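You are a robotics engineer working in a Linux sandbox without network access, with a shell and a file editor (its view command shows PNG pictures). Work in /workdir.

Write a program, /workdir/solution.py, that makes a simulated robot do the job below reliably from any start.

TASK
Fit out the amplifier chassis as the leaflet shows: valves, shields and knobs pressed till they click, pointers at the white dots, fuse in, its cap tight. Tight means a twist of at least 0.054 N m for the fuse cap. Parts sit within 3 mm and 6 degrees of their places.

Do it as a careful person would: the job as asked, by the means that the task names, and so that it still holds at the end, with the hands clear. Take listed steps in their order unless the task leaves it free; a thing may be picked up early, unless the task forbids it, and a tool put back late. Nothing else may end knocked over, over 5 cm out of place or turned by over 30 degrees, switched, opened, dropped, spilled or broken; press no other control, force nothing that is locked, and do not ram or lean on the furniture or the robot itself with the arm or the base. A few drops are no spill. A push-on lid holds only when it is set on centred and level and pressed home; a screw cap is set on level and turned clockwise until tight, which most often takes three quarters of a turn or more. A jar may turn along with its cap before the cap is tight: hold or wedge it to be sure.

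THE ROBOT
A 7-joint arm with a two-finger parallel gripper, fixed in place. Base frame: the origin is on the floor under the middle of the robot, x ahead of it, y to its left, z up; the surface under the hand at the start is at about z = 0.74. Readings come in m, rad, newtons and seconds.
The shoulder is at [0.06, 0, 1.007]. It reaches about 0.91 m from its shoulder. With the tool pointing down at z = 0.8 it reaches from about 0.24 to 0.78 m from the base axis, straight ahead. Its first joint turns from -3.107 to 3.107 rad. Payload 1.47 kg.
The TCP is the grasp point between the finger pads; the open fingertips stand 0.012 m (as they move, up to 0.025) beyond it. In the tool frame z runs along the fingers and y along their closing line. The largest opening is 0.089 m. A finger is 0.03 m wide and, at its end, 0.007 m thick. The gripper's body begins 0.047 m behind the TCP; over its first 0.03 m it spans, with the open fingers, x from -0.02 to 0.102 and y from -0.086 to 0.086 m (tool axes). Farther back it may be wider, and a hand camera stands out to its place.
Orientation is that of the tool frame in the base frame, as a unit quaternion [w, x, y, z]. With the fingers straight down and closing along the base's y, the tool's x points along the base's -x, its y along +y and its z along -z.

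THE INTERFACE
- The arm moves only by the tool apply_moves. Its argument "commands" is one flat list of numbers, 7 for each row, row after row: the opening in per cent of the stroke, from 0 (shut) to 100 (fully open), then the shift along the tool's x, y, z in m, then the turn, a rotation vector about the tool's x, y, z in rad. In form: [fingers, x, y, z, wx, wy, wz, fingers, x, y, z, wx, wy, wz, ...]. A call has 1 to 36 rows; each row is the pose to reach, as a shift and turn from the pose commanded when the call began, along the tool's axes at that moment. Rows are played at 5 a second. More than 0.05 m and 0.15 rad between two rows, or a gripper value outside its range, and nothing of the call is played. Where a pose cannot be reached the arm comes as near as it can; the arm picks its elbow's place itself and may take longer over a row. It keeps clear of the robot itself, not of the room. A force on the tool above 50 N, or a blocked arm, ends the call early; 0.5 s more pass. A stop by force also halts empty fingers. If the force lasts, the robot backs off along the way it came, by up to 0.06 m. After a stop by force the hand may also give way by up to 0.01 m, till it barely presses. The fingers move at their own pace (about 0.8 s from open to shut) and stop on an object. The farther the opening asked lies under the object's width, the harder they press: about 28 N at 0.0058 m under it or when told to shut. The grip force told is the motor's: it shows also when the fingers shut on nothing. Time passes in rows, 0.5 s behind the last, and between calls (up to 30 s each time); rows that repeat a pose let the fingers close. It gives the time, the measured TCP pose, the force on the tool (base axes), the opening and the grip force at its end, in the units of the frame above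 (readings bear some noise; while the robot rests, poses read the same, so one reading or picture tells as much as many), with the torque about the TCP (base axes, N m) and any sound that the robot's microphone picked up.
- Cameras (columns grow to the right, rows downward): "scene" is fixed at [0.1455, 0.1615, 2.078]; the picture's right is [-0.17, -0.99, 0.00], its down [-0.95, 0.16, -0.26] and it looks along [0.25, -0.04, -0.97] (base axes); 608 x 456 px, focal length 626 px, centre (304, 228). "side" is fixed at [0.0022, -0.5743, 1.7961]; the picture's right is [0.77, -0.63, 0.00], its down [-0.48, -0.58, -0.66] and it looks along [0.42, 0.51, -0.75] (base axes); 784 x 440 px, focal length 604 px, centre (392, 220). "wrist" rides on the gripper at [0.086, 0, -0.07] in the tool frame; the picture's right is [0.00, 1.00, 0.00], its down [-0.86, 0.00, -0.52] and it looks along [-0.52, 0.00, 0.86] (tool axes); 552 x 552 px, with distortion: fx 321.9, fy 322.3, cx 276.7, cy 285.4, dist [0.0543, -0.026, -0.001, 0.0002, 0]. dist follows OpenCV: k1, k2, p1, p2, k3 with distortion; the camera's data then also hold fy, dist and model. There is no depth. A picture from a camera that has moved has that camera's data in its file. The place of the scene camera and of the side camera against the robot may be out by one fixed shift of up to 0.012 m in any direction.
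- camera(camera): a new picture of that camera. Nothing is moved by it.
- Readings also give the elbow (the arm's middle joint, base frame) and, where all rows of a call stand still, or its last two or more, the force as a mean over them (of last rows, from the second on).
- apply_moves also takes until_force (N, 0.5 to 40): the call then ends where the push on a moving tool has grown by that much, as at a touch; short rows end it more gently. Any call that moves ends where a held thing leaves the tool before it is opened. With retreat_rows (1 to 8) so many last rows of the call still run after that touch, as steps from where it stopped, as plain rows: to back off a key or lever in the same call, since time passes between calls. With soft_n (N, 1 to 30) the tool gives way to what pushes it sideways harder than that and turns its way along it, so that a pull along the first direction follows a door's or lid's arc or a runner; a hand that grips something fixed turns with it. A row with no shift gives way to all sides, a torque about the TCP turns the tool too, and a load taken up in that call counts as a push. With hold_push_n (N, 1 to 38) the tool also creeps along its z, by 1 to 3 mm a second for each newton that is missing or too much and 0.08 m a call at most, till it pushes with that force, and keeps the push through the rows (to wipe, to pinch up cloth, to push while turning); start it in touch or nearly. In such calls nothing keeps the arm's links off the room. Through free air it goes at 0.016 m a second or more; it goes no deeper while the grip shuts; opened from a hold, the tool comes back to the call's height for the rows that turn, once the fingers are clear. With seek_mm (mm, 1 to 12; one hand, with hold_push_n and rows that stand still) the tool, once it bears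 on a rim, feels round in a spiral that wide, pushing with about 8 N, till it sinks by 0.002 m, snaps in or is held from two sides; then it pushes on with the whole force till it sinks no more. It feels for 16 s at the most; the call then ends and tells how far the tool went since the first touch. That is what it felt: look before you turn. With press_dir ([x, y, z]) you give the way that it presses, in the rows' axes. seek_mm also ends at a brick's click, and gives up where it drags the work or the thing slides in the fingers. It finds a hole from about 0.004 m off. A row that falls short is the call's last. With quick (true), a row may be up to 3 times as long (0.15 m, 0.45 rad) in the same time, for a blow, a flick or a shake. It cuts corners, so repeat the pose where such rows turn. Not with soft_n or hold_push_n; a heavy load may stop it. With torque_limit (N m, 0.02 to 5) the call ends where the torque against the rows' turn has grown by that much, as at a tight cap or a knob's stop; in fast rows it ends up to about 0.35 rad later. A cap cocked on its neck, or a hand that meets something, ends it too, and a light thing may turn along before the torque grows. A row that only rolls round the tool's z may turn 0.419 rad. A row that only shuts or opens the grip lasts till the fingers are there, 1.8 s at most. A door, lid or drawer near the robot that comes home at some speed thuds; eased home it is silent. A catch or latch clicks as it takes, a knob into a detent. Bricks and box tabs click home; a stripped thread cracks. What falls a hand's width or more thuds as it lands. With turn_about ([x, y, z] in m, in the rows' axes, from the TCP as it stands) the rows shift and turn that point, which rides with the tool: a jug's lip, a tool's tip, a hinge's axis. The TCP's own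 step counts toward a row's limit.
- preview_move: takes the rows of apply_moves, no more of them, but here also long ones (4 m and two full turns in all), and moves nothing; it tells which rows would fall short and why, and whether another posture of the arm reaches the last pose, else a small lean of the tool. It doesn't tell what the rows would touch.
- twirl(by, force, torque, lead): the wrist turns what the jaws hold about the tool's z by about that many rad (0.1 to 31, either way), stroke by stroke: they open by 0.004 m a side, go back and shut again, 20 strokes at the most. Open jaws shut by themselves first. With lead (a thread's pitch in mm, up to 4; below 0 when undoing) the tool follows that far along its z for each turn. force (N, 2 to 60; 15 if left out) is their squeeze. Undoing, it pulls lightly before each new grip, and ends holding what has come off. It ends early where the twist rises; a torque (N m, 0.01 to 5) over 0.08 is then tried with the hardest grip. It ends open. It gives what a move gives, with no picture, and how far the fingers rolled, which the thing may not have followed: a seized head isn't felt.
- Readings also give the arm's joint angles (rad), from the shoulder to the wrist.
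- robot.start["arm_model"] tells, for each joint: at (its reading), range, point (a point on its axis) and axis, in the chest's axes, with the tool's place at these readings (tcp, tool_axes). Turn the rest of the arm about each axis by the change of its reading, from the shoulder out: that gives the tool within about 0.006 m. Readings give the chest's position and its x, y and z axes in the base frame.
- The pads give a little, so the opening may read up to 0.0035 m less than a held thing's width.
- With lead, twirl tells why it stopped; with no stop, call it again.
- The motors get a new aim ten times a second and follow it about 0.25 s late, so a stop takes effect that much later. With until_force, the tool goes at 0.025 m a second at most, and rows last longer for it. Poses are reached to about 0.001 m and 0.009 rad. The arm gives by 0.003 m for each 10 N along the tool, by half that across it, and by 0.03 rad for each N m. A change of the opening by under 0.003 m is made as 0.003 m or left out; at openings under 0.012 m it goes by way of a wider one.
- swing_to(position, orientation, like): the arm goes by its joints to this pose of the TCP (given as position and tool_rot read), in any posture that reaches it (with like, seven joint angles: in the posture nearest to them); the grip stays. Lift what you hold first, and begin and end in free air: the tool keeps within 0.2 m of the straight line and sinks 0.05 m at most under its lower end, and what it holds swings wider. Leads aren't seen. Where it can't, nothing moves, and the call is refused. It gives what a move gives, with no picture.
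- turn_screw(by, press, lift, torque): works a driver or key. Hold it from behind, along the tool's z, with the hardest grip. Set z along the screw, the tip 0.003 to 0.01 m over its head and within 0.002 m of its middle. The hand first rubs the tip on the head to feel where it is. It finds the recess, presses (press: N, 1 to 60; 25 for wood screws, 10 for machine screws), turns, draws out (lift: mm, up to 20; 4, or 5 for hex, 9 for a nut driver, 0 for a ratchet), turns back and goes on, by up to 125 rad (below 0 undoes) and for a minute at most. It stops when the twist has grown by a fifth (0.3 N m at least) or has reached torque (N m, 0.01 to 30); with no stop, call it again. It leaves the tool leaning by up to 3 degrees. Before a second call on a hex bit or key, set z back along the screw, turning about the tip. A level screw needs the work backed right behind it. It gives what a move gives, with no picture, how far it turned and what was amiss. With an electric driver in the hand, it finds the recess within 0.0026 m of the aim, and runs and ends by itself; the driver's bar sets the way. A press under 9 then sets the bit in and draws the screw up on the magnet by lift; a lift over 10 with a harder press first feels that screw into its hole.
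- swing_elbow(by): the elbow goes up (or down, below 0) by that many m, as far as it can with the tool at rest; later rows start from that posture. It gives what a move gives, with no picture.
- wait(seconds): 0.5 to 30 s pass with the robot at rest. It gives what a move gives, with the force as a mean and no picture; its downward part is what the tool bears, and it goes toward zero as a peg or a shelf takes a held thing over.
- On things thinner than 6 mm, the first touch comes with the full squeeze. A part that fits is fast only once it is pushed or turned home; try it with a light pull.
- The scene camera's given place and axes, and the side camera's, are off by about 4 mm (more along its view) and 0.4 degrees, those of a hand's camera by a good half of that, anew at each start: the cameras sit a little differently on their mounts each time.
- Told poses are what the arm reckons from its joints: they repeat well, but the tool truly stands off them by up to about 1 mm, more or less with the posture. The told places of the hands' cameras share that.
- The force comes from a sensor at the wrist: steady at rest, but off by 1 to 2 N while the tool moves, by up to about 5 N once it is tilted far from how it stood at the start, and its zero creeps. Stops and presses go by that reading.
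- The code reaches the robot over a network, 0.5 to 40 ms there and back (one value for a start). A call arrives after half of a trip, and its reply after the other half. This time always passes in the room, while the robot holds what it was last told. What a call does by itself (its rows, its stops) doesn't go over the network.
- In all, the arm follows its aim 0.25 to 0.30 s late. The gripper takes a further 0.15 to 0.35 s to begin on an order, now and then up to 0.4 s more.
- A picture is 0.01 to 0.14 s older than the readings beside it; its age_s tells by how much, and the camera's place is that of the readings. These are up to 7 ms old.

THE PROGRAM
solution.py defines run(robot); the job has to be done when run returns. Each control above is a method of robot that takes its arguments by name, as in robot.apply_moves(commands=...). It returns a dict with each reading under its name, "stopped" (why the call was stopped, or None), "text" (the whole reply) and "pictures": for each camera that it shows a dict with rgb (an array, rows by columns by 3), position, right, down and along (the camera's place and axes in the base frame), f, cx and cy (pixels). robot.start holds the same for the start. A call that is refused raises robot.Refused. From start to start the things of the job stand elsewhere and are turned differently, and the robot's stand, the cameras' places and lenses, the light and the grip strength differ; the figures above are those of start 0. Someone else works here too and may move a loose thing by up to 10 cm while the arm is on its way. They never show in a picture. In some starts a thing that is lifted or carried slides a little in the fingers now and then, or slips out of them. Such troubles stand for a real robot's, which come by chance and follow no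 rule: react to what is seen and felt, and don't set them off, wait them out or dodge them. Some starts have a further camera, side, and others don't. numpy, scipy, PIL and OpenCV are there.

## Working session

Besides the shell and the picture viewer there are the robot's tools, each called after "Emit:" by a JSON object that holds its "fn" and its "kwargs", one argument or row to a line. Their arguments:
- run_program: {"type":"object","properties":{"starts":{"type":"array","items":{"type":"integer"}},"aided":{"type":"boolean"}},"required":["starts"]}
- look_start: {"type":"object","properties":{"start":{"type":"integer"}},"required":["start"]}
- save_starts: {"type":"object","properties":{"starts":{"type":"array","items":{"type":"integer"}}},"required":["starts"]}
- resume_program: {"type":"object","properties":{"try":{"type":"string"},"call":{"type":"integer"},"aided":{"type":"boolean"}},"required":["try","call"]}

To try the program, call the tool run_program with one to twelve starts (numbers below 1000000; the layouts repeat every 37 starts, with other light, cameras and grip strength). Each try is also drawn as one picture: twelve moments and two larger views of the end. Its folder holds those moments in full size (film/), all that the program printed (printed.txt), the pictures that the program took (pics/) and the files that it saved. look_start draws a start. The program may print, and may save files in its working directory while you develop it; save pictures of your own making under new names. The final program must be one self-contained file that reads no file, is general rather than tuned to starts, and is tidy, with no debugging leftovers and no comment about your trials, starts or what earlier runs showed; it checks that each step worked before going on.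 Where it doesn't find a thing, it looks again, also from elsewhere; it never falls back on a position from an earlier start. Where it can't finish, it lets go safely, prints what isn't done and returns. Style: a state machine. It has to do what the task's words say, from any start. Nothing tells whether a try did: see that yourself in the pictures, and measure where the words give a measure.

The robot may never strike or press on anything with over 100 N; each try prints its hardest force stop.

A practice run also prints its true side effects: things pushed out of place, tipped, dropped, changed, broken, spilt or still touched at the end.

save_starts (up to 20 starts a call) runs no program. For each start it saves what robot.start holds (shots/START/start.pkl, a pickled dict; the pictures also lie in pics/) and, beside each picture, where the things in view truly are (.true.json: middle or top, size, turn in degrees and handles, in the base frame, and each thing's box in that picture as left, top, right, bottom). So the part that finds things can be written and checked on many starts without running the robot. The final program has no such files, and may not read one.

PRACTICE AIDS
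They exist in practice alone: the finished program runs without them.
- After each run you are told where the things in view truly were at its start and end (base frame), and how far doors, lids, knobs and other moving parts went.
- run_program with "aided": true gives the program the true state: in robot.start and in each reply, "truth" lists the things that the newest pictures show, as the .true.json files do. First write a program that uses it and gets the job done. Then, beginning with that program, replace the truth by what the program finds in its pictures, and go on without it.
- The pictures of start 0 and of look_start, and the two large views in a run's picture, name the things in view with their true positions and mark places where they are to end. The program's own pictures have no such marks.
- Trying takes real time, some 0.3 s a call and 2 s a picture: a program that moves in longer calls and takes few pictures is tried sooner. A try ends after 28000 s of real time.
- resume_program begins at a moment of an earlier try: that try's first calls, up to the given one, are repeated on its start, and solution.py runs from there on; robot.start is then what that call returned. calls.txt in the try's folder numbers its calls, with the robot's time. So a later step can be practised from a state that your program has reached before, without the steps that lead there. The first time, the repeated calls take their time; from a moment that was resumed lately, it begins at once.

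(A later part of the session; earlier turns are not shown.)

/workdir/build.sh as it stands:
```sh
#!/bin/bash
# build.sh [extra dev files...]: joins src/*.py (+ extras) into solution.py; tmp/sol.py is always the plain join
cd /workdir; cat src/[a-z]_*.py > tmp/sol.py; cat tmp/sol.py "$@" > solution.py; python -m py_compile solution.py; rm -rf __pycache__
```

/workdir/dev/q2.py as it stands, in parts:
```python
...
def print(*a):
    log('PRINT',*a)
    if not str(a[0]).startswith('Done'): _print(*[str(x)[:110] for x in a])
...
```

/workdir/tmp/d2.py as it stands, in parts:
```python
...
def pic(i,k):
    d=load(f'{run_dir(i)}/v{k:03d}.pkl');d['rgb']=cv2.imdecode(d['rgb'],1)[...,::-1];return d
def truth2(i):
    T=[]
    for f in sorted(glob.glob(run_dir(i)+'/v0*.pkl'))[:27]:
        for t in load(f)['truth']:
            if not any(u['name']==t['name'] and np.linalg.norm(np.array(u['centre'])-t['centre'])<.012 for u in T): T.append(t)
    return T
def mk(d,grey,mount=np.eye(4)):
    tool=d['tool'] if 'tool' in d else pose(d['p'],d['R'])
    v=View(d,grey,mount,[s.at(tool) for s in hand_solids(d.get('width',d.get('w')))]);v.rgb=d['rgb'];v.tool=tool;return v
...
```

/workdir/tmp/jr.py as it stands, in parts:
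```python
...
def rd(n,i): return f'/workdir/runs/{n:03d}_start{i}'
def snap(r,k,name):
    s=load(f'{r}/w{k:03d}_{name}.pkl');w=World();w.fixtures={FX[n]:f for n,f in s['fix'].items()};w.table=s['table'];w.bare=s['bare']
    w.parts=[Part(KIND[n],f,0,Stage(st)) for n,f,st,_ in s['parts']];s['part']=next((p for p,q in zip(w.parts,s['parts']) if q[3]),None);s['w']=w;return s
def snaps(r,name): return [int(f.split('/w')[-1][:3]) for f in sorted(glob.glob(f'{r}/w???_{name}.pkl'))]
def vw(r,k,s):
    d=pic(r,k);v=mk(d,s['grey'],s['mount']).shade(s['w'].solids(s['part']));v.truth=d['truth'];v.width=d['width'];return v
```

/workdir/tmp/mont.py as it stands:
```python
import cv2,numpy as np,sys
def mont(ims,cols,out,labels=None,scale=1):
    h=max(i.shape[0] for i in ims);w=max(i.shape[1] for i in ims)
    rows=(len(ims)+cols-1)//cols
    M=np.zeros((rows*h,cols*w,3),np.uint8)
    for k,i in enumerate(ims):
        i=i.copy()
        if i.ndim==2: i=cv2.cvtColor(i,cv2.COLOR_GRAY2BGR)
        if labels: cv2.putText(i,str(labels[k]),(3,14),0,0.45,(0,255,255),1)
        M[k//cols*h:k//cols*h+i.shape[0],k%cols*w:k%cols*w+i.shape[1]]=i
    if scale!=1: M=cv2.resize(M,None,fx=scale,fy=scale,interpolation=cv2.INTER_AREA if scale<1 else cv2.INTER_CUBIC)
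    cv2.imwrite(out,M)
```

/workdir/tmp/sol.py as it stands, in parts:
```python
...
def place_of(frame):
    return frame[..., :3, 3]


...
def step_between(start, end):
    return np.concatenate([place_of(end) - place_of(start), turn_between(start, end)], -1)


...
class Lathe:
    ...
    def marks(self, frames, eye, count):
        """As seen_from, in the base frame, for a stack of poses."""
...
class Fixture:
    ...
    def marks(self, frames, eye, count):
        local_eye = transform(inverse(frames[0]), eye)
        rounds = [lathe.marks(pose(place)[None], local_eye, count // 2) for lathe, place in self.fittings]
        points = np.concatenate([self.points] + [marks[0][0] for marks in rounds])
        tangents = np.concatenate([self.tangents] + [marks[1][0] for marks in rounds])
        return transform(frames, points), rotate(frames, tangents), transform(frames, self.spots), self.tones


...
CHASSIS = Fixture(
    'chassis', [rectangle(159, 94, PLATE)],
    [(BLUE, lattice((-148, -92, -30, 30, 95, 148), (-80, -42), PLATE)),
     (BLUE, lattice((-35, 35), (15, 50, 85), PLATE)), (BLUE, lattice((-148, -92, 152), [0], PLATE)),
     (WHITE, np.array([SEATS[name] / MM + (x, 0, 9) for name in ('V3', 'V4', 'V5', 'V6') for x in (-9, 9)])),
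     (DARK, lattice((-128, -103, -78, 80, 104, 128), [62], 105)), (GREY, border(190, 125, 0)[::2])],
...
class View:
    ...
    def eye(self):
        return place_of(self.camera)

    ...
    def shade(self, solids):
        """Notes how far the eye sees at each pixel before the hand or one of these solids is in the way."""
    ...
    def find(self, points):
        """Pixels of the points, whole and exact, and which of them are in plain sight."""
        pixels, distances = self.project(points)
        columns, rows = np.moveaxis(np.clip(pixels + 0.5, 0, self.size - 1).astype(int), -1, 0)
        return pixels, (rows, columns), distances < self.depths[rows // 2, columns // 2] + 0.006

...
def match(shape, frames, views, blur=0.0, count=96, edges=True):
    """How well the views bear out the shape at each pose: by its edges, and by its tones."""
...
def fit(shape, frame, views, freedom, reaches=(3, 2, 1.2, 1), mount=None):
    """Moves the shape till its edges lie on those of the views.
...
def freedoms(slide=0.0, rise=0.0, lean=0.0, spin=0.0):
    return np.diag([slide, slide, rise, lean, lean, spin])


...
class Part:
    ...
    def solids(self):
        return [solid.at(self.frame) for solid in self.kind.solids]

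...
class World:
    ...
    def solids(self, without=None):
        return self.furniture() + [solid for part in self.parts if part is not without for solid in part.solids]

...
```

```bash
cd /workdir; cat src/c_vision.py src/d_world.py
```

```text
# -------------------------------------------------------------------------------------- vision

def sample(image, pixels):
    flat = np.float32(pixels).reshape(-1, 2)
    rows = np.resize(flat, (len(flat) // 4096 + 1, min(len(flat) + 1, 4096), 2))
    found = cv2.remap(image, rows, None, cv2.INTER_LINEAR, borderMode=cv2.BORDER_REPLICATE)
    return found.reshape((-1,) + image.shape[2:])[:len(flat)].reshape(pixels.shape[:-1] + image.shape[2:])


def table_colour(pictures):
    """The log colour of the grey top, which fills much of these pictures."""
    logs = np.log(np.concatenate([picture['rgb'][::4, ::4].reshape(-1, 3) for picture in pictures]) + 4.0)
    logs = logs[logs.min(1) > np.log(70)]
    colour = np.zeros(3)
    for limit in (0.25, 0.12, 0.06):
        tint = np.ptp(logs - colour, axis=1)
        colour = np.median(logs[tint <= max(limit, np.quantile(tint, 0.05))], 0)
    return colour


class View:
    """A picture with its camera, its edge directions and its tones."""

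    def __init__(self, picture, grey, mount=np.eye(4), hand=()):
        axes = np.stack([picture['right'], picture['down'], picture['along']], -1)
        self.told = pose(picture['position'], Rotation.from_matrix(axes).as_matrix())
        self.camera, self.hand = self.told @ mount, list(hand)
        self.focal = np.float32([picture['f'], picture.get('fy', picture['f'])])
        self.centre = np.float32([picture['cx'], picture['cy']])
        self.lens = np.float32(picture.get('dist', np.zeros(5)))
        rgb = np.float32(picture['rgb'])
        self.size = np.array(rgb.shape[1::-1])
        self.image = 1.3 * np.log(cv2.GaussianBlur(rgb, (0, 0), 0.6) + 70)
        across, down = (cv2.Sobel(self.image, -1, *order) / 8 for order in ((1, 0), (0, 1)))
        energy = dot(across, across) + dot(down, down) + 1e-9
        self.contrast = np.sqrt(energy)
        doubled = np.stack([dot(across, across) - dot(down, down), 2 * dot(across, down)], -1)
        self.grain = doubled * (1 / (energy + 0.02 * self.contrast + 0.035 ** 2))[..., None]
        self.tones = self.sort_colours(np.log(cv2.GaussianBlur(rgb, (0, 0), 0.9) + 4) - np.float32(grey))
        self.green, self.depths = np.log(rgb[..., 1] + 10), None

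    @staticmethod
    def sort_colours(logs):
        light, red, yellow = logs.mean(-1), logs[..., 0] - logs[..., 1], logs[..., 1] - logs[..., 2]
        warm = red + yellow
        plain, lit = ramp(abs(warm), 0.42, 0.25), ramp(light, -1.1, -0.7)
        tones = {DARK: ramp(light, -0.35, -0.8), PALE: ramp(light, -0.5, 0.05) * plain,
                 WHITE: ramp(light, -0.05, 0.15) * plain, RED: ramp(red - yellow, 0, 0.15) * ramp(red, 0.15, 0.3),
                 CREAM: ramp(warm, 0.06, 0.13) * ramp(warm, 0.45, 0.33) * lit, STEEL: plain * lit,
                 BLUE: ramp(warm, -0.15, -0.3), GREY: ramp(abs(warm), 0.16, 0.09) * lit,
                 WOOD: ramp(warm, 0.28, 0.4) * ramp(warm, 0.9, 0.72) * ramp(yellow - red, 0, 0.06) * lit}
        return np.uint8(255 * np.stack([tones[tone] for tone in sorted(tones)], -1))

    @property
    def eye(self):
        return place_of(self.camera)

    def project(self, points):
        """Pixels of the points, and their distances (infinite outside the picture)."""
        local = transform(inverse(self.camera).astype(points.dtype), points.reshape(-1, 3)).reshape(points.shape)
        depth = np.maximum(local[..., 2], 1e-4)
        x, y = np.clip(local[..., 0] / depth, -1.1, 1.1), np.clip(local[..., 1] / depth, -1.1, 1.1)
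        k1, k2, p1, p2, _ = self.lens
        r2 = x * x + y * y
        scale = 1 + r2 * (k1 + k2 * r2) + 2 * (p1 * y + p2 * x)
        u, v = (x * scale + p2 * r2) * self.focal[0] + self.centre[0], (y * scale + p1 * r2) * self.focal[1] + self.centre[1]
        inside = (u > 2) & (v > 2) & (u < self.size[0] - 3) & (v < self.size[1] * (0.91 if self.hand else 0.99))
        return np.stack([u, v], -1), np.where(inside, norm(local), np.inf)

    def shade(self, solids):
        """Notes how far the eye sees at each pixel before the hand or one of these solids is in the way."""
        pixels = np.float32(np.stack(np.meshgrid(*(np.arange(0, n, 2) for n in self.size)), -1))
        flat = (pixels + 0.5 - self.centre) / self.focal
        r2 = dot(flat, flat)
        flat /= (1 + r2 * (self.lens[0] + self.lens[1] * r2))[..., None]
        rays = rotate(self.camera, unit(vec(flat[..., 0], flat[..., 1], 1)))
        self.depths = np.full(rays.shape[:2], 9.0, np.float32)
        for solid in self.hand + list(solids):
            corners = self.project(solid.corners())[0] / 2
            low, high = np.maximum(corners.min(0) - 4, 0).astype(int), np.maximum(corners.max(0) + 5, 0).astype(int)
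            area = np.s_[low[1]:high[1], low[0]:high[0]]
            self.depths[area] = np.minimum(self.depths[area], solid.depth(self.eye, rays[area]))
        return self

    def find(self, points):
        """Pixels of the points, whole and exact, and which of them are in plain sight."""
        pixels, distances = self.project(points)
        columns, rows = np.moveaxis(np.clip(pixels + 0.5, 0, self.size - 1).astype(int), -1, 0)
        return pixels, (rows, columns), distances < self.depths[rows // 2, columns // 2] + 0.006

    def tone_match(self, spots, tones):
        _, cells, seen = self.find(spots)
        return self.tones[cells + (tones,)] * seen / np.float32(255), seen

    def edge_match(self, points, tangents, blur):
        pixels, _, seen = self.find(points)
        run = unit(self.project(points + tangents * np.float32(MM))[0] - pixels)
        width = min(blur * self.focal[0] / np.median(norm(points[:, 0] - self.eye)), 6)
        grain = sample(cv2.GaussianBlur(self.grain, (0, 0), width) if blur else self.grain, pixels)
        match = grain[..., 0] * (run[..., 1] ** 2 - run[..., 0] ** 2) - 2 * grain[..., 1] * run[..., 0] * run[..., 1]
        return (match * seen).mean(-1), seen.mean(-1)

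    def edge_offsets(self, points, tangents, reach):
        """For points in sight: the way across their edge, how far off the picture has it, and a weight."""
        seen = self.find(points)[2]
        points, tangents = points[seen], tangents[seen]
        normals, pixel = unit(np.cross(tangents, points - self.eye)), norm(points - self.eye) / self.focal[0]
        steps = np.arange(-2 * reach - 1, 2 * reach + 1.01, 0.25)
        line = points[:, None] + (normals * pixel[:, None])[:, None] * steps[:, None]
        beside = (tangents * pixel[:, None])[:, None]
        strip = sum(sample(self.image, self.project(line + k * beside)[0]) for k in (-1, 0, 1)) / 3
        slope, steps = norm(strip[:, 4:] - strip[:, :-4]), steps[2:-2]
        before, here, after = slope[:, :-2], slope[:, 1:-1], slope[:, 2:]
        merit = (here >= before) * (here > after) * here / (here + 0.06) * np.exp(-0.5 * (steps[1:-1] / reach) ** 2)
        best = np.arange(len(points)), merit.argmax(1)
        fine = 0.125 * (after - before)[best] / np.maximum((2 * here - before - after)[best], 1e-6)
        return points, normals, (steps[1:-1][best[1]] + np.clip(fine, -0.2, 0.2)) * pixel, merit[best], pixel


def match(shape, frames, views, blur=0.0, count=96, edges=True):
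    """How well the views bear out the shape at each pose: by its edges, and by its tones."""
    along = np.zeros((2, len(frames)))
    within = np.zeros((2, len(frames), shape.marks(frames[:1], Z, count)[2].shape[1]), np.float32)
    for view in views:
        near = np.flatnonzero(angle_between(place_of(frames) - view.eye, axis_of(view.camera)) < shape.sight)
        for batch in np.array_split(near, len(near) // 8000 + 1) if len(near) else ():
            points, tangents, spots, tones = shape.marks(frames[batch], view.eye, count)
            within[:, batch] += view.tone_match(spots, tones)
            if edges:
                along[:, batch] += view.edge_match(points, tangents, blur)
    return along[0] / np.maximum(along[1], 0.8), (within[0] / np.maximum(within[1], 1)).mean(-1)


def fit(shape, frame, views, freedom, reaches=(3, 2, 1.2, 1), mount=None):
    """Moves the shape till its edges lie on those of the views.

    freedom: its columns are the steps (shift, turn) that the pose may be off by. With a mount, the
    hand camera's place on the wrist is corrected as well, in place. Returns the pose and its covariance.
    """
    start, count = frame, freedom.shape[1]
    slack = np.diag([3 * MM] * 3 + [0.005] * 3) * (mount is not None)
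    state, information = np.zeros(count + 6), np.eye(count + 6)
    for reach in reaches:
        rows, misses, weights = [np.zeros((0, count + 6))], [[]], [[]]
        for view in views:
            points, tangents = (column[0] for column in shape.marks(frame[None], view.eye, 128)[:2])
            if view.find(points)[2].any():
                points, normals, offsets, merit, pixel = view.edge_offsets(points, tangents, reach)
                own = np.hstack([normals, np.cross(points - place_of(frame), normals)]) @ freedom
                axes = view.camera[:3, :3]
                lens = -np.hstack([normals @ axes, np.cross(points - view.eye, normals) @ axes]) @ slack
                rows.append(np.hstack([own, lens]) / pixel[:, None])
                misses.append(offsets / pixel)
                weights.append(merit)
        rows, misses, weights = map(np.concatenate, (rows, misses, weights))
        misses = misses + rows @ state
        for _ in range(5):
            trust = 2 * weights / (1 + ((misses - rows @ state) / (0.5 * reach)) ** 2)
            information = (rows.T * trust) @ rows + np.eye(count + 6)
            state = np.linalg.solve(information, (rows.T * trust) @ misses)
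        frame = nudge(start, freedom @ state[:count])
        if mount is not None:
            mount[:] = nudge(np.eye(4), slack @ state[count:])
            for view in views:
                view.camera = view.told @ mount
    return frame, freedom @ np.linalg.inv(information)[:count, :count] @ freedom.T


def brightness(points, facing, views):
    """The log brightness at these points of a flat face, in each view that shows it; NaN where hidden."""
    found = [view.find(points) + (view,) for view in views
             if angle_between(view.eye - points.reshape(-1, 3)[0], facing) < 1.25]
    return [np.where(seen, sample(view.green, pixels), np.nan) for pixels, _, seen, view in found if seen.mean() > 0.5]


def mouth_contrast(kind, frame, views):
    """How much darker a part is inside the rim of its opening than outside, over what chance would give."""
    height, radius = kind.mouth
    around, radii = round_about(36), radius + np.array([[-1.7], [1.7]])
    rings = transform(frame, vec(radii * np.cos(around), radii * np.sin(around), height) * MM)
    steps = [light[1] - light[0] for light in brightness(rings, axis_of(frame) * (1 if height else -1), views)]
    return np.nanmedian(steps) - 0.15 if steps else 0.0


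def pointing(kind, frame, views):
    """A knob's pose turned about its axis till its y runs along the pointer line on its top."""
    angles, asides = combinations(round_about(360), (-0.4, -0.2, 0, 0.2, 0.4))
    line = vec(*np.meshgrid((-1.9, -0.5, 0.5, 1.9), np.linspace(1, 8, 8)), 0) * MM
    tops = frame @ turn(Z, angles) @ shift(asides * MM, 0, kind.length)
    lights = brightness(transform(tops[:, None], line), axis_of(frame), views)
    stripes = sum(np.nan_to_num(light @ (-1, 1, 1, -1)).mean(1) for light in lights) * (1 if kind is RED_KNOB else -1)
    if np.max(stripes) < 0.3:
        raise Trouble(f'the pointer of the {kind.name} was not seen')
    return frame @ turn(Z, angles[np.argmax(stripes * (1 - 0.3 * asides ** 2))])


def freedoms(slide=0.0, rise=0.0, lean=0.0, spin=0.0):
    return np.diag([slide, slide, rise, lean, lean, spin])


def climb(merit, frame, freedom, rounds=5, tries=120):
    """The pose of highest merit near the frame, by a random search that narrows down."""
    draws = np.random.default_rng(0).normal(size=(rounds, tries, freedom.shape[1]))
    draws[:, 0] = 0
    for k, draw in enumerate(draws):
        frames = nudge(frame, draw @ freedom.T * 0.6 ** k)
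        frame = frames[np.argmax(merit(frames))]
    return frame


# ----------------------------------------------------------------------------- finding things

TABLE = 0.74
CONVINCING = 0.58


def best_apart(frames, merits, count, gap, turn_gap):
    """The poses of highest merit that differ from one another by a gap or a turn."""
    found, merits = [], merits.copy()
    while len(found) < count and len(merits) and merits.max() > 0:
        found.append(frames[merits.argmax()])
        alike = np.einsum('nij,ij->n', frames[:, :3, :3], found[-1][:3, :3]) > 1 + 2 * np.cos(turn_gap)
        merits[alike & (norm(place_of(frames) - place_of(found[-1])) < gap)] = 0
    return found


def grid_around(centre, radius, step):
    offsets = vec(*combinations(*[np.arange(-radius, radius, step)] * 2))
    return centre + offsets[norm(offsets) < radius]


class Stage(IntEnum):
    """How far a part has been brought."""
    LOOSE = auto()
    LAID_OUT = auto()
    STOOD_UP = auto()
    SET_IN = auto()
    HOME = auto()


@dataclass(eq=False)
class Part:
    kind: Kind
    frame: np.ndarray
    merit: float = 0.0
    stage: Stage = Stage.LOOSE

    @property
    def middle(self):
        return transform(self.frame, Z * self.kind.length / 2)

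    @property
    def upright(self):
        return tilt_of(self.frame) < 0.2

    @property
    def solids(self):
        return [solid.at(self.frame) for solid in self.kind.solids]

    def overlaps(self, other):
        spine = transform(self.frame, vec(z=np.linspace(0.1, 0.9, 9) * self.kind.length))
        return min(solid.distance(spine).min() for solid in other.solids) < 2 * MM


def likeness(kind, frames, views, blur=0.0, count=96):
    edges, tones = match(kind.shape, frames, views, blur, count)
    return edges * ramp(tones, 0.0, 0.8) / kind.par


def lying(kind, places, headings, slope=0.0):
    """Poses of a part on its side, its middle over each place and its top toward each heading."""
    return (pose(places + Z * kind.rest[1] * MM)[:, None] @ turn(Z, headings)
            @ turn(Y, np.radians(kind.rest[0]) + slope) @ shift(z=-kind.length / 2)).reshape(-1, 4, 4)


def end_for_end(kind, frame):
    return frame @ shift(z=kind.length) @ turn(X, np.pi)


def about_middle(kind, frame, freedom):
    """The same freedoms, but turning the part about its middle and not its foot."""
    return np.vstack([freedom[:3] + np.cross(axis_of(frame) * kind.length / 2, freedom[3:].T).T, freedom[3:]])


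def leeway(kind, frame):
    """The ways in which the pose of a resting part may be off: upright, flat on its side, or leaning."""
    slope = abs(tilt_of(frame) - np.radians(kind.rest[0]))
    if slope > 1:
        return freedoms(0.002)
    return about_middle(kind, frame, freedoms(0.002, 0.003, 0.08, 0.1) if slope > 0.1 else freedoms(0.002, spin=0.1))


def settle(kind, frame, views):
    """The part as it fits the views best near this pose."""
    freedom = leeway(kind, frame)
    frame = climb(lambda frames: likeness(kind, frames, views, count=48), frame, freedom, 4, 60)
    frame = fit(kind.shape, frame, views, freedom / 2, (1.2, 1))[0]
    return Part(kind, frame, likeness(kind, frame[None], views)[0])


def between_pads(kind, frame, tool, view):
    """The pose of a held part, which may have slid or swung between the pads, as far as one view tells."""
    closing, sight, none = axis_of(tool, 1), unit(Part(kind, frame).middle - view.eye), np.zeros(3)
    across, pads = np.cross(closing, sight), tool @ shift(z=0.012)
    slides, swings = combinations(np.linspace(-0.012, 0.012, 49), np.linspace(-0.6, 0.6, 41))
    frames = pose(slides[:, None] * across) @ pads @ turn(Y, swings) @ inverse(pads) @ frame
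    seen = frames[np.argmax(match(kind.shape, frames, [view], 0.4 * MM)[0] - 5 * abs(slides) - 0.25 * abs(swings))]
    freedom = np.block([[3 * MM * across, none], [0.7 * MM * sight, none], [none, 0.03 * closing]]).T
    seen = fit(kind.shape, seen, [view], about_middle(kind, seen, freedom), (2, 1.2, 1))[0]
    before, after = match(kind.shape, np.array([frame, seen]), [view], 0.4 * MM)[0]
    return seen if after > before + 0.1 else frame


class World:
    """What is known of the table and all that stands on it."""

    def __init__(self):
        self.fixtures, self.table, self.bare = {}, TABLE, np.zeros((0, 3))
        self.parts, self.refuted = [], []

    def furniture(self):
        return [solid.at(frame) for fixture, frame in self.fixtures.items() for solid in fixture.solids]

    def solids(self, without=None):
        return self.furniture() + [solid for part in self.parts if part is not without for solid in part.solids]

    def gap(self, fixture, places):
        """How far the places lie outside a block's or the chassis's outline, seen from above."""
        if fixture not in self.fixtures:
            return np.ones(places.shape[:-1])
        local = np.abs(transform(inverse(self.fixtures[fixture]), places))
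        return (local - fixture.solids[0].half)[..., :2].max(-1)

    def ground(self, places):
        """The places moved up or down on to what would bear a thing there."""
        rise = sum((self.gap(fixture, places) < 0) * 2 * fixture.solids[0].half[2]
                   for fixture in (CHASSIS, VALVE_BLOCK, FITTINGS_BLOCK))
        return vec(places[..., 0], places[..., 1], self.table + rise)

    def find_fixture(self, fixture, views, centre, radius):
        """The likeliest pose of a piece of furniture on the table around the centre, and its merit."""
        def by_tone(frames):
            return match(fixture, frames, views, edges=False)[1]

        def by_both(frames):
            edges, tones = match(fixture, frames, views, 0.003, 48)
            return tones + edges

        places = grid_around(centre, radius, 0.025)
        for other in {CHASSIS, VALVE_BLOCK, FITTINGS_BLOCK} - {fixture}:
            places = places[self.gap(other, places) > 0.05]
        frames = (pose(places)[:, None] @ turn(Z, round_about(30))).reshape(-1, 4, 4)
        if fixture is LEAFLET:
            frames = frames[dot(axis_of(frames, 1), place_of(frames)) > 0]
        rough = np.array([climb(by_tone, frame, freedoms(0.012, spin=0.1), 4)
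                          for frame in best_apart(frames, by_tone(frames), 8, 0.05, 0.5) or frames[:1]])
        frame = climb(by_both, rough[by_tone(rough).argmax()], freedoms(0.006, spin=0.04))
        return frame, by_tone(frame[None])[0]

    def tell_blocks_apart(self, views):
        """The blocks differ in height; the valves belong in the taller one."""
        views = [view.shade([]) for view in views]

        def top(fixture):
            frame = fit(fixture, self.fixtures[fixture], views, freedoms(0.005, 0.01, 0, 0.04), (4, 3, 2, 1))[0]
            return frame[2, 3] + 2 * fixture.solids[0].half[2]

        low, high = (self.fixtures[fixture] for fixture in sorted((FITTINGS_BLOCK, VALVE_BLOCK), key=top))
        self.fixtures.update({FITTINGS_BLOCK: low, VALVE_BLOCK: high})

    def check_furniture(self, views):
        """Raises a trouble if the views show much of a block's or the chassis's place, but not its edges there."""
        for fixture in (CHASSIS, VALVE_BLOCK, FITTINGS_BLOCK):
            frames = self.fixtures[fixture][None]
            found, shown = sum(np.ravel(view.edge_match(*fixture.marks(frames, view.eye, 96)[:2], 0.7 * MM))
                               for view in views) + np.zeros(2)
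            if shown > 0.33 and found < 0.25 * shown:
                raise Rearranged(f'the {fixture.name} is not where it was')

    def seat(self, name, height=0.0):
        """The frame so many millimetres over the plate at a seat."""
        return self.fixtures[CHASSIS] @ pose(SEATS[name] + Z * height * MM)

    def move_chassis(self, frame):
        change, self.fixtures[CHASSIS] = frame @ inverse(self.fixtures.get(CHASSIS, frame)), frame
        for part in self.parts:
            if part.stage >= Stage.SET_IN:
                part.frame = change @ part.frame

    def holes(self, kind):
        """Poses of this kind of part when it stands in a hole of its block."""
        if kind is FUSE and FITTINGS_BLOCK in self.fixtures:
            return self.fixtures[FITTINGS_BLOCK] @ pose(vec((-35, 35), (-62, 62), 5) * MM)
        if kind in VALVES and VALVE_BLOCK in self.fixtures:
            places = lattice((-35, 35), (-65, 0, 65), 22 - kind.bulk[0][1])
            return self.fixtures[VALVE_BLOCK] @ pose(places * MM)
        return np.zeros((0, 4, 4))

    def map_table(self, views):
        """Notes the places, a centimetre apart, where the views show the bare top of this table."""
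        places = place_of(self.fixtures[CHASSIS]) + vec(*np.meshgrid(*[np.arange(-0.6, 0.6, 0.01)] * 2))
        grey, seen = np.sum([view.tone_match(places, GREY) for view in views], 0)
        covered = self.ground(places)[..., 2] > self.table + MM
        patches = cv2.connectedComponents(np.uint8((grey > 0.6 * seen) | covered))[1]
        self.bare = places[np.isin(patches, patches[covered]) & ~covered]

    def busy_places(self, places, views):
        """Those of the places where the views agree that something may lie or stand."""
        seen, busy = np.zeros((2, 2, len(places)))
        for view in views:
            _, cells, shown = view.find(places + vec(z=[[0.008], [SHIELD.length]]))
            lively = cv2.dilate(cv2.blur(view.contrast, (3, 3)), np.ones((13, 13))) > 0.05
            seen += shown
            busy += shown & (lively[cells] | (view.tones[cells + (DARK,)] > 200))
        return places[(busy > np.array([[0.7], [0.9]]) * seen).any(0)]

    def candidates(self, kind, places, views, count):
        """The likeliest poses of a kind of part at these places, however it may rest."""
        edge = np.minimum(self.gap(VALVE_BLOCK, places), self.gap(FITTINGS_BLOCK, places))
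        beside = places[(edge > 0) & (edge < kind.length / 2)] + Z * 0.009
        frames = [lying(kind, places, round_about(32 if kind.length > 0.03 else 16))]
        if kind.length > 0.05:
            frames += [lying(kind, beside, round_about(24), slope) for slope in (-0.33, 0.33)]
        frames = np.concatenate(frames)
        frames = frames[np.argsort(-match(kind.shape, frames, views, count=12, edges=False)[1])]
        frames = [frames[:len(frames) // (2 if kind is SHIELD else 12) + 1], pose(places)]
        frames = np.concatenate(frames + [end_for_end(kind, pose(places))] * kind.stands)
        merits = likeness(kind, frames, views, 0.0015, 32)
        frames = best_apart(frames, merits, count, 0.012, 0.8) + list(self.holes(kind))
        return [settle(kind, frame, views) for frame in frames]

    def missing(self):
        """The kinds of part of which fewer are known than the leaflet calls for."""
        needed = collections.Counter(kind for kind, _ in LEAFLET_STEPS)
        return list(needed - collections.Counter(part.kind for part in self.parts))

    def take_in(self, kinds, places, views):
        """Adds the missing parts of these kinds that the views show at these places."""
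        places = self.busy_places(places, views)
        for part in self.parts:
            places = places[np.min([solid.distance(places + Z * 0.008) for solid in part.solids], 0) > 0.004]
        found = [part for kind in self.missing() if kind in kinds and len(places)
                 for part in self.candidates(kind, places, views, 10) if part.merit > CONVINCING
                 and not any(kind is other.kind and norm(part.middle - other.middle) < 3 * MM for other in self.refuted)]
        for part in sorted(found, key=lambda part: -(part.merit + 0.15 * part.upright) * part.kind.length ** 0.15):
            if part.kind in self.missing() and not any(part.overlaps(other) for other in self.parts):
                self.parts.append(part)
```

```bash
cd /workdir; cat dev/hook.py dev/q2.py; cat tmp/jr.py tmp/ed.py
```

```text
# ---- dev hook
import pickle as _pk, time as _t, traceback as _tb
np.set_printoptions(precision=2,suppress=True,linewidth=200)
_LOG=open('log.txt','w');_N={'pic':0,'call':0,'clock':0}
def log(*a): _LOG.write('[%d c%d p%d] '%(_N['clock'],_N['call'],_N['pic'])+' '.join(map(str,a))+'\n'); _LOG.flush()
TRUTH=[]
_pic=Observer.picture
def _picture(self,camera='wrist'):
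    o=self.robot.camera(camera=camera);_N['call']+=1
    d=dict(o['pictures'][camera],tool=self.arm.tool,width=self.arm.width)
    TRUTH[:]=o.get('truth') or []
    e=dict(d,truth=o.get('truth'),cam=camera,q=self.arm.joints);e['rgb']=cv2.imencode('.jpg',d['rgb'][...,::-1],[cv2.IMWRITE_JPEG_QUALITY,98,cv2.IMWRITE_JPEG_SAMPLING_FACTOR,cv2.IMWRITE_JPEG_SAMPLING_FACTOR_444])[1]
    _N['pic']+=1;_pk.dump(e,open('v%03d.pkl'%_N['pic'],'wb'));return d
Observer.picture=_picture
_read=Arm.read
_MV=open('moves.txt','w')
def _rd(self,reply):
    r=_read(self,reply);_N['clock']=reply['clock'];_N['call']+=hasattr(self,'aim')
    ex=[l for l in reply['text'].split('\n') if l.split(':')[0] not in('clock','position','tool_rot','wrist_force','torque','gripper_width','grip_force','joint angles','elbow','chest position','chest axes','mean force',"joints allow a turn about the tool's z of")]
    _MV.write(f"c{_N['call']} t{reply['clock']:.1f} p{place_of(self.tool)*1000} f{self.force} tq{reply['torque']} w{self.width*1000:.1f} g{self.squeeze} q{self.joints} {[e[:260] if 'as was asked' not in e else 'touch' for e in ex]}\n");_MV.flush()
    return r
Arm.read=_rd

# ---- dev: job logging
_KN={SMALL_VALVE:'small valve',BLACK_VALVE:'black output valve',BROWN_VALVE:'brown rectifier valve',SHIELD:'valve shield',RED_KNOB:'red knob',CREAM_KNOB:'cream knob',FUSE:'amplifier fuse',CAP:'fuse cap'}
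def _vs(kind,frame,ax=np.eye(4)):
    T=[t for t in TRUTH if t['name']==_KN[kind]];m=Part(kind,frame).middle
    if not T: return 'at %s t%.0f'%(m*1000,np.degrees(tilt_of(frame)))
    t=min(T,key=lambda t:norm(m-t['centre']));return 'true-est %s tilt %s/%.0f yaw %s/%.1f'%(((t['centre']-m)@ax[:3,:3]*1000).round(1),t['tilt'],np.degrees(tilt_of(frame)),t['yaw'],np.degrees(np.arctan2(frame[1,0],frame[0,0])))
_print=print
def print(*a):
    log('PRINT',*a)
    if not str(a[0]).startswith('Done'): _print(*[str(x)[:110] for x in a])
def _snap(j,name):
    w=j.world
    _pk.dump(dict(fix={f.name:x for f,x in w.fixtures.items()},table=w.table,bare=w.bare,parts=[(p.kind.name,p.frame,int(p.stage),p is j.part) for p in w.parts],mount=j.eyes.mount,grey=j.eyes.grey,grip=j.grip and (j.grip.frame,j.grip.width),step=12-len(j.steps)),open('w%03d_%s.pkl'%(_N['pic'],name),'wb'))
def _wrap(name):
    f=getattr(Job,name)
    def g(self,*a):
        t=_t.process_time()
        try: r=f(self,*a)
        finally:
            if name not in('sinks','is_fast','height_of'): _snap(self,name)
        s=''
        if name in('inspect','last_look','align','set_down') and self.part: s=_vs(self.part.kind,self.part.frame)
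        if name=='inspect' and r is State.PICK: p=self.plan;s+=' -> %s lean %.0f slant %.0f w %.0f cost %.1f'%(p.goal.stage.name,np.degrees(np.pi-tilt_of(p.pick)),np.degrees(p.grip.slant),p.grip.width*1000,p.cost)
        if name=='carry': s='w %.1f g%.0f '%(self.arm.width*1000,self.arm.squeeze)+_vs(self.kind,self.arm.tool@self.grip.frame,self.arm.tool)+' plan '+_vs(self.kind,self.arm.tool@self.plan.grip.frame,self.arm.tool)[8:32]
        if name=='touch_top': s='h %.1f'%self.height_of(self.part.frame)
        if name in('sinks','is_fast','height_of'):
            if name!='height_of' or _tb.extract_stack(limit=2)[0].name=='insert': log('  '+name,r if name!='height_of' else '%.1f'%r)
            return r
        if name=='check_chassis':
            F=self.world.fixtures[CHASSIS];s='%s %.2f m%.2f'%(place_of(F)*1000,np.degrees(np.arctan2(F[1,0],F[0,0])),match(CHASSIS,F[None],list(a))[0][0])
        if name=='survey': s='table %.1f '%(self.world.table*1000)+' '.join('%s%.0f'%(p.kind.name[:3],p.merit*100) for p in self.world.parts)
        if name=='choose' and self.steps: s='======== %s %s'%(self.kind.name,self.seat)
        log(name,s,'(%.0fs)'%(_t.process_time()-t));return r
    setattr(Job,name,g)
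for _n in [s.name.lower() for s in State if s is not State.DONE]+['last_look','carry','check_chassis','touch_top','sinks','is_fast','height_of']: _wrap(_n)
_mc=mouth_contrast
def mouth_contrast(*a):
    r=_mc(*a);log('  mouth %.2f'%r);return r
_se=settle
def settle(kind,frame,views):
    r=_se(kind,frame,views)
    if _tb.extract_stack(limit=2)[0].name!='candidates': log('  settle n%d %.2f moved %s'%(len(views),r.merit,(r.middle-Part(kind,frame).middle)*1000))
    return r
def run(robot):
    j=Job(robot)
    try:
        j.run()
        j.eyes.look_at(transform(j.world.fixtures[CHASSIS],vec(0,-.02,.13)),rotate(j.world.fixtures[CHASSIS],vec(0,-.4,1)))
    except Exception: log(_tb.format_exc());_print('CRASH')
    import resource;log('END steps left',len(j.steps),'MB',resource.getrusage(0).ru_maxrss//1000);_print('steps left',len(j.steps),'t',_N['clock'])
_cf=World.check_furniture
def _chk(self,views):
    s=''
    for fixture in (CHASSIS, VALVE_BLOCK, FITTINGS_BLOCK):
        f,n=sum(np.ravel(v.edge_match(*fixture.marks(self.fixtures[fixture][None],v.eye,96)[:2],.7*MM)) for v in views)+np.zeros(2)
        if n>.1: s+=' %s %.2f/%.2f'%(fixture.name[:3],f/n,n)
    log('  furn',s);return _cf(self,views)
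World.check_furniture=_chk
# helpers for job runs
from d2 import *
KIND={k.name:k for k in KN}
def rd(n,i): return f'/workdir/runs/{n:03d}_start{i}'
def snap(r,k,name):
    s=load(f'{r}/w{k:03d}_{name}.pkl');w=World();w.fixtures={FX[n]:f for n,f in s['fix'].items()};w.table=s['table'];w.bare=s['bare']
    w.parts=[Part(KIND[n],f,0,Stage(st)) for n,f,st,_ in s['parts']];s['part']=next((p for p,q in zip(w.parts,s['parts']) if q[3]),None);s['w']=w;return s
def snaps(r,name): return [int(f.split('/w')[-1][:3]) for f in sorted(glob.glob(f'{r}/w???_{name}.pkl'))]
def vw(r,k,s):
    d=pic(r,k);v=mk(d,s['grey'],s['mount']).shade(s['w'].solids(s['part']));v.truth=d['truth'];v.width=d['width'];return v
import os;os.chdir('/workdir')
def sub(f,old,new):
    s=open(f).read();assert s.count(old)==1,(f,old[:40],s.count(old));open(f,'w').write(s.replace(old,new))
def between(f,a,b,new):
    s=open(f).read();i=s.index(a);j=s.index(b,i) if b else len(s);open(f,'w').write(s[:i]+new+s[j:])
A,B,C,D,E,F,G,H,J=['src/'+n for n in sorted(os.listdir('src')) if n.endswith('.py')]
```

```bash
cd /workdir; cat tmp/d2.py | head -50; cut -c1-170 runs/015_start16/log.txt | head -90
```

```text
from sol import *
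import time,sys,pickle,glob
from mont import mont
np.set_printoptions(precision=2,suppress=True,linewidth=220)
S2=[1,2,4,13,14,17,20,21,22,24,25,31,33]
KN={SMALL_VALVE:'small valve',BLACK_VALVE:'black output valve',BROWN_VALVE:'brown rectifier valve',SHIELD:'valve shield',RED_KNOB:'red knob',CREAM_KNOB:'cream knob',FUSE:'amplifier fuse',CAP:'fuse cap'}
FX={'chassis':CHASSIS,'valve block':VALVE_BLOCK,'fittings block':FITTINGS_BLOCK,'leaflet':LEAFLET}
def load(f): return pickle.load(open(f,'rb'))
def run_dir(i): return i if isinstance(i,str) else f'/workdir/runs/{"010" if i==4 else "011"}_start{i}'
def pic(i,k):
    d=load(f'{run_dir(i)}/v{k:03d}.pkl');d['rgb']=cv2.imdecode(d['rgb'],1)[...,::-1];return d
def truth2(i):
    T=[]
    for f in sorted(glob.glob(run_dir(i)+'/v0*.pkl'))[:27]:
        for t in load(f)['truth']:
            if not any(u['name']==t['name'] and np.linalg.norm(np.array(u['centre'])-t['centre'])<.012 for u in T): T.append(t)
    return T
def mk(d,grey,mount=np.eye(4)):
    tool=d['tool'] if 'tool' in d else pose(d['p'],d['R'])
    v=View(d,grey,mount,[s.at(tool) for s in hand_solids(d.get('width',d.get('w')))]);v.rgb=d['rgb'];v.tool=tool;return v
def err(f,t): return np.r_[(place_of(f)[:2]-t['centre'][:2])*1000,place_of(f)[2]*1000-740,np.degrees(wrap(np.arctan2(f[1,0],f[0,0])-np.radians(t['yaw'])))]
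def crop(v,c,r,n=240,things=(),count=96):
    uv=v.project(np.array(c,float))[0];h=r*v.focal[0]/dot(c-v.eye,axis_of(v.camera));sc=n/(2*h)
    im=cv2.warpAffine(np.ascontiguousarray(v.rgb[...,::-1]),np.array([[sc,0,n/2-sc*uv[0]],[0,sc,n/2-sc*uv[1]]]),(n,n),flags=cv2.INTER_CUBIC)
    for shape,frame in things:
        p=shape.marks(frame[None],v.eye,count)[0][0];px,_,ok=v.find(p)
        for a,o in zip((px-uv)*sc+n/2,ok):
            if abs(a).max()<3000: cv2.circle(im,tuple(np.int32(np.round(a))),1,(0,255,0) if o else (0,0,255),-1)
    return im
[133 c65 p30]   furn  cha 0.34/3.53 val 0.30/0.43 fit 0.54/2.26
[160 c75 p34]   furn  cha 0.28/1.73 fit 0.35/3.66
[181 c84 p38]   furn  cha 0.27/2.95 val 0.39/2.50 fit 0.43/0.51
[203 c93 p42]   furn  cha 0.29/1.99 val 0.37/0.47 fit 0.38/1.83
[226 c104 p46]   furn  cha 0.25/1.71 val 0.49/1.86 fit 0.55/0.17
[246 c113 p50]   furn  cha 0.30/0.48 fit 0.43/2.71
[272 c124 p54]   furn  cha 0.34/0.26 val 0.43/3.10
[296 c135 p58]   furn  fit 0.32/2.20
[317 c145 p62]   furn  fit 0.35/2.39
[336 c155 p66]   furn  val 0.33/1.09
[364 c166 p70]   furn 
[364 c166 p70] survey table 738.2 bla79 bro61 sma59 shi66 fus87 shi63 sma65 sma79 fus61 bla67 red60 (90s)
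[364 c166 p70] choose ======== small valve V1 (0s)
[374 c172 p72]   furn  cha 0.12/1.73 val 0.53/0.71
[374 c172 p72] PRINT inspect: the chassis is not where it was
[374 c172 p72] recover  (0s)
[512 c243 p104]   furn  cha 0.46/3.53 val 0.29/0.41 fit 0.58/2.28
[512 c243 p104] survey table 737.1 bla83 bro64 sma64 bla64 sma60 shi81 shi66 red62 fus70 fus58 cre59 sma66 (46s)
[512 c243 p104] choose ======== small valve V1 (0s)
[517 c247 p106]   furn  cha 0.18/1.57 val 0.38/0.70 fit 0.52/0.14
[517 c247 p106] PRINT inspect: the chassis is not where it was
[517 c247 p106] recover  (0s)
[633 c315 p136] survey table 737.0 bla84 bro68 sma63 bla62 sma62 sma61 shi84 cre67 red64 fus72 shi64 fus59 (47s)
[633 c315 p136] choose ======== small valve V1 (0s)
[663 c320 p138]   furn  cha 0.40/0.74 val 0.69/1.79
[663 c320 p138]   settle n2 1.12 moved [-2.8  -1.05  0.  ]
[663 c320 p138] inspect true-est [ 3.5 -1.2  3.5] tilt 0/0 yaw -45.0/135.2 -> SET_IN lean 15 slant 15 w 21 cost 0.4 (3s)
[671 c323 p139]   settle n1 1.20 moved [ 2.23 -0.77  0.  ]
[671 c323 p139] last_look true-est [ 3.4 -1.   3.5] tilt 0/0 yaw -45.0/135.2 (0s)
[679 c327 p139]   is_fast False
[679 c327 p139] pick  (0s)
[687 c331 p140] carry w 21.3 g27 true-est [-4.4 -0.4 -2.6] tilt 0/0 yaw -96.0/-46.1 plan  [-4.8 -0.4 -3.2] tilt 0 (0s)
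[687 c331 p140]   furn  cha 0.52/0.49
[687 c331 p140] check_chassis [453.68 502.42 737.05] -46.34 m0.40 (0s)
[691 c333 p140]   height_of 7.5
[693 c335 p140]   sinks True
[697 c337 p140] insert  (1s)
[705 c343 p140] touch_top h 11.3 (0s)
[725 c368 p140] PRINT press: the small valve did not go home
[725 c368 p140] recover  (0s)
[742 c377 p142]   furn  cha 0.38/1.40 val 0.32/0.84 fit 0.48/0.38
[742 c377 p142]   settle n2 0.74 moved [ 0.73 -0.64  0.  ]
[742 c377 p142] inspect true-est [ 1.2 -0.9 -5.8] tilt 3/0 yaw -95.0/-46.3 -> SET_IN lean 0 slant 0 w 21 cost 0.3 (1s)
[746 c380 p143]   settle n1 0.94 moved [-4.01  3.75  0.  ]
[746 c380 p143] PRINT pick: the small valve is not where it was seen
[746 c380 p143] recover  (0s)
[885 c452 p175]   furn  cha 0.43/3.52 val 0.24/0.41 fit 0.57/2.33
[885 c452 p175] PRINT survey: the valve block is not where it was
[885 c452 p175] recover  (0s)
[1017 c525 p209]   furn  cha 0.42/3.53 val 0.29/0.42 fit 0.56/2.28
[1040 c535 p213]   furn  cha 0.33/1.72 fit 0.34/3.67
[1057 c544 p217]   furn  cha 0.38/2.73 val 0.47/2.49 fit 0.49/0.49
[1076 c553 p221]   furn  cha 0.31/1.96 val 0.44/0.48 fit 0.41/1.84
[1097 c564 p225]   furn  cha 0.24/1.65 val 0.57/1.87 fit 0.48/0.16
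[1097 c564 p225] PRINT survey: the chassis is not where it was
[1097 c564 p225] recover  (0s)
[1224 c629 p255]   furn  cha 0.21/3.52 val 0.27/0.38 fit 0.40/2.24
[1224 c629 p255] PRINT survey: the chassis is not where it was
[1224 c629 p255] recover  (0s)
[1347 c697 p287]   furn  cha 0.41/3.52 val 0.24/0.42 fit 0.57/2.32
[1347 c697 p287] PRINT survey: the valve block is not where it was
[1347 c697 p287] recover  (0s)
[1478 c770 p321]   furn  cha 0.43/3.53 val 0.25/0.42 fit 0.57/2.27
[1478 c770 p321] PRINT survey: the valve block is not where it was
[1478 c770 p321] recover  (0s)
[1598 c833 p351]   furn  cha 0.46/3.52 val 0.18/0.40 fit 0.59/2.22
[1598 c833 p351] PRINT survey: the valve block is not where it was
[1598 c833 p351] recover  (0s)
[1721 c902 p383]   furn  cha 0.46/3.54 val 0.22/0.41 fit 0.60/2.27
[1721 c902 p383] PRINT survey: the valve block is not where it was
[1721 c902 p383] recover  (0s)
[1865 c976 p417]   furn  cha 0.46/3.52 val 0.20/0.42 fit 0.58/2.21
[1865 c976 p417] PRINT survey: the valve block is not where it was
[1867 c977 p417] withdraw  (0s)
[1867 c977 p417] PRINT Not done: the small valve at V1.
[1867 c977 p417] PRINT Not done: the small valve at V2.
[1867 c977 p417] PRINT Not done: the small valve at V3.
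[1867 c977 p417] PRINT Not done: the shield at V1.
[1867 c977 p417] PRINT Not done: the shield at V2.
[1867 c977 p417] PRINT Not done: the brown valve at V6.
[1867 c977 p417] PRINT Not done: the black valve at V4.
[1867 c977 p417] PRINT Not done: the black valve at V5.
[1867 c977 p417] PRINT Not done: the red knob at VOLUME.
[1867 c977 p417] PRINT Not done: the cream knob at TONE.
[1867 c977 p417] PRINT Not done: the fuse at FUSE.
[1867 c977 p417] PRINT Not done: the fuse cap at FUSE.
[1872 c979 p418] END steps left 12 MB 929
```

```bash
cd /workdir; ./build.sh >/dev/null; cd tmp; cat > k1.py <<'E'
from jr import *
r=rd(15,16)
ks=snaps(r,'survey');print(ks)
s=snap(r,ks[0],'survey');w=s['w']
print('mount',step_between(np.eye(4),s['mount'])*1000)
for k in ks[:3]:
    q=snap(r,k,'survey');print(k,'mount',step_between(np.eye(4),q['mount'])*1000,place_of(q['w'].fixtures[CHASSIS])*1000)
T=truth2(r)
for t in T:
    if 'block' in t['name'] or 'chass' in t['name']: print(t['name'],t['centre'],t['yaw'],t.get('size'))
for f,x in w.fixtures.items(): print(f.name,place_of(x)*1000,np.degrees(np.arctan2(x[1,0],x[0,0])))
ims=[]
for k in range(1,28):
    d=pic(r,k)
    if d['cam']!='wrist': continue
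    if k in (16,17,18,20):
        v=vw(r,k,s);print(k,v.focal,v.centre,v.lens)
        im=cv2.resize(np.ascontiguousarray(v.rgb[...,::-1]),None,fx=1.3,fy=1.3)
        for f,x in w.fixtures.items():
            px,_,ok=v.find(f.marks(x[None],v.eye,96)[0][0])
            for a in px[ok]*1.3: cv2.circle(im,tuple(np.int32(np.round(a))),1,(0,255,0),-1)
        ims.append(im)
import os
if os.path.exists('a.png'): os.remove('a.png')
cv2.imwrite('a.png',np.vstack([np.hstack(ims[:2]),np.hstack(ims[2:])]))
E
python k1.py
```

```text
[70, 104, 136, 175, 225, 255, 287, 321, 351, 383, 417]
mount [  0.23  -3.08  -3.02 -10.35  -4.12  -1.56]
70 mount [  0.23  -3.08  -3.02 -10.35  -4.12  -1.56] [451.43 501.49 738.17]
104 mount [  0.23  -3.08  -3.02 -10.35  -4.12  -1.56] [452.82 501.42 737.06]
136 mount [  0.23  -3.08  -3.02 -10.35  -4.12  -1.56] [452.87 501.76 737.  ]
amplifier chassis [0.455, 0.501, 0.796] -46.0 [0.32, 0.19, 0.113]
valve block [0.205, 0.665, 0.751] -45.0 [0.14, 0.2, 0.022]
fittings block [0.609, 0.265, 0.748] -48.0 [0.14, 0.2, 0.016]
chassis [451.43 501.49 738.17] -45.877337689516864
fittings block [606.   266.11 738.17] -48.03903610867362
valve block [202.01 662.95 738.17] -44.82694230922659
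leaflet [624.46 638.05 738.17] -45.19164372892171
16 [321.9 322.3] [276.7 285.4] [ 0.05 -0.03 -0.    0.    0.  ]
17 [321.9 322.3] [276.7 285.4] [ 0.05 -0.03 -0.    0.    0.  ]
18 [321.9 322.3] [276.7 285.4] [ 0.05 -0.03 -0.    0.    0.  ]
20 [321.9 322.3] [276.7 285.4] [ 0.05 -0.03 -0.    0.    0.  ]
```

View /workdir/tmp/a.png

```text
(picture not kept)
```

```bash
cd /workdir
cd tmp; cat > k2.py <<'E'
from jr import *
r=rd(15,16)
s=snap(r,70,'survey');w=s['w'];w.parts=[]
views=[]
for k in range(3,27):
    d=pic(r,k)
    if d['cam']=='wrist': views.append(mk(d,s['grey']).shade(w.solids()));views[-1].k=k
print([v.k for v in views])
F0=w.fixtures[CHASSIS]
def show(F,m,t): print(place_of(F)*1000,'%.2f'%np.degrees(np.arctan2(F[1,0],F[0,0])),step_between(np.eye(4),m)*1000,'m%.2f'%match(CHASSIS,F[None],views)[0][0],'%.1fs'%(time.time()-t))
m=s['mount'].copy()
for v in views: v.camera=v.told@m
F=F0
for i in range(5):
    t=time.time()
    for v in views: v.told=v.camera
    m2=np.eye(4)
    F=fit(CHASSIS,F,views,freedoms(0.01,0.001,0,0.1),(8,6,4,3,2,1.2,1,1),m2)[0];m=m@m2;show(F,m,t)
print([round(match(CHASSIS,F[None],[v])[0][0],2) for v in views])
E
python k2.py
```

```text
[3, 4, 5, 6, 7, 8, 10, 11, 12, 13, 14, 15, 16, 17, 18, 19, 20, 21, 22, 23, 24, 25, 26]
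[454.87 501.97 739.61] -46.17 [-0.98  0.65 -4.36 -6.61  4.49  3.03] m0.73 1.9s
[454.87 501.96 739.66] -46.17 [-0.97  0.69 -4.4  -6.55  4.47  3.03] m0.73 1.1s
[454.87 501.96 739.65] -46.17 [-0.97  0.68 -4.4  -6.56  4.48  3.02] m0.73 1.1s
[454.87 501.97 739.66] -46.17 [-0.97  0.69 -4.4  -6.52  4.48  3.02] m0.73 1.1s
[454.87 501.97 739.65] -46.17 [-0.97  0.69 -4.4  -6.54  4.48  3.02] m0.73 1.1s
[np.float64(0.05), np.float64(0.35), np.float64(0.75), np.float64(0.69), np.float64(0.19), np.float64(0.0), np.float64(0.35), np.float64(0.26), np.float64(0.04), np.float64(0.0), np.float64(0.18), np.float64(0.06), np.float64(0.58), np.float64(0.59), np.float64(0.61), np.float64(0.75), np.float64(0.78), np.float64(0.04), np.float64(0.11), np.float64(0.0), np.float64(0.24), np.float64(0.2), np.float64(0.14)]
```

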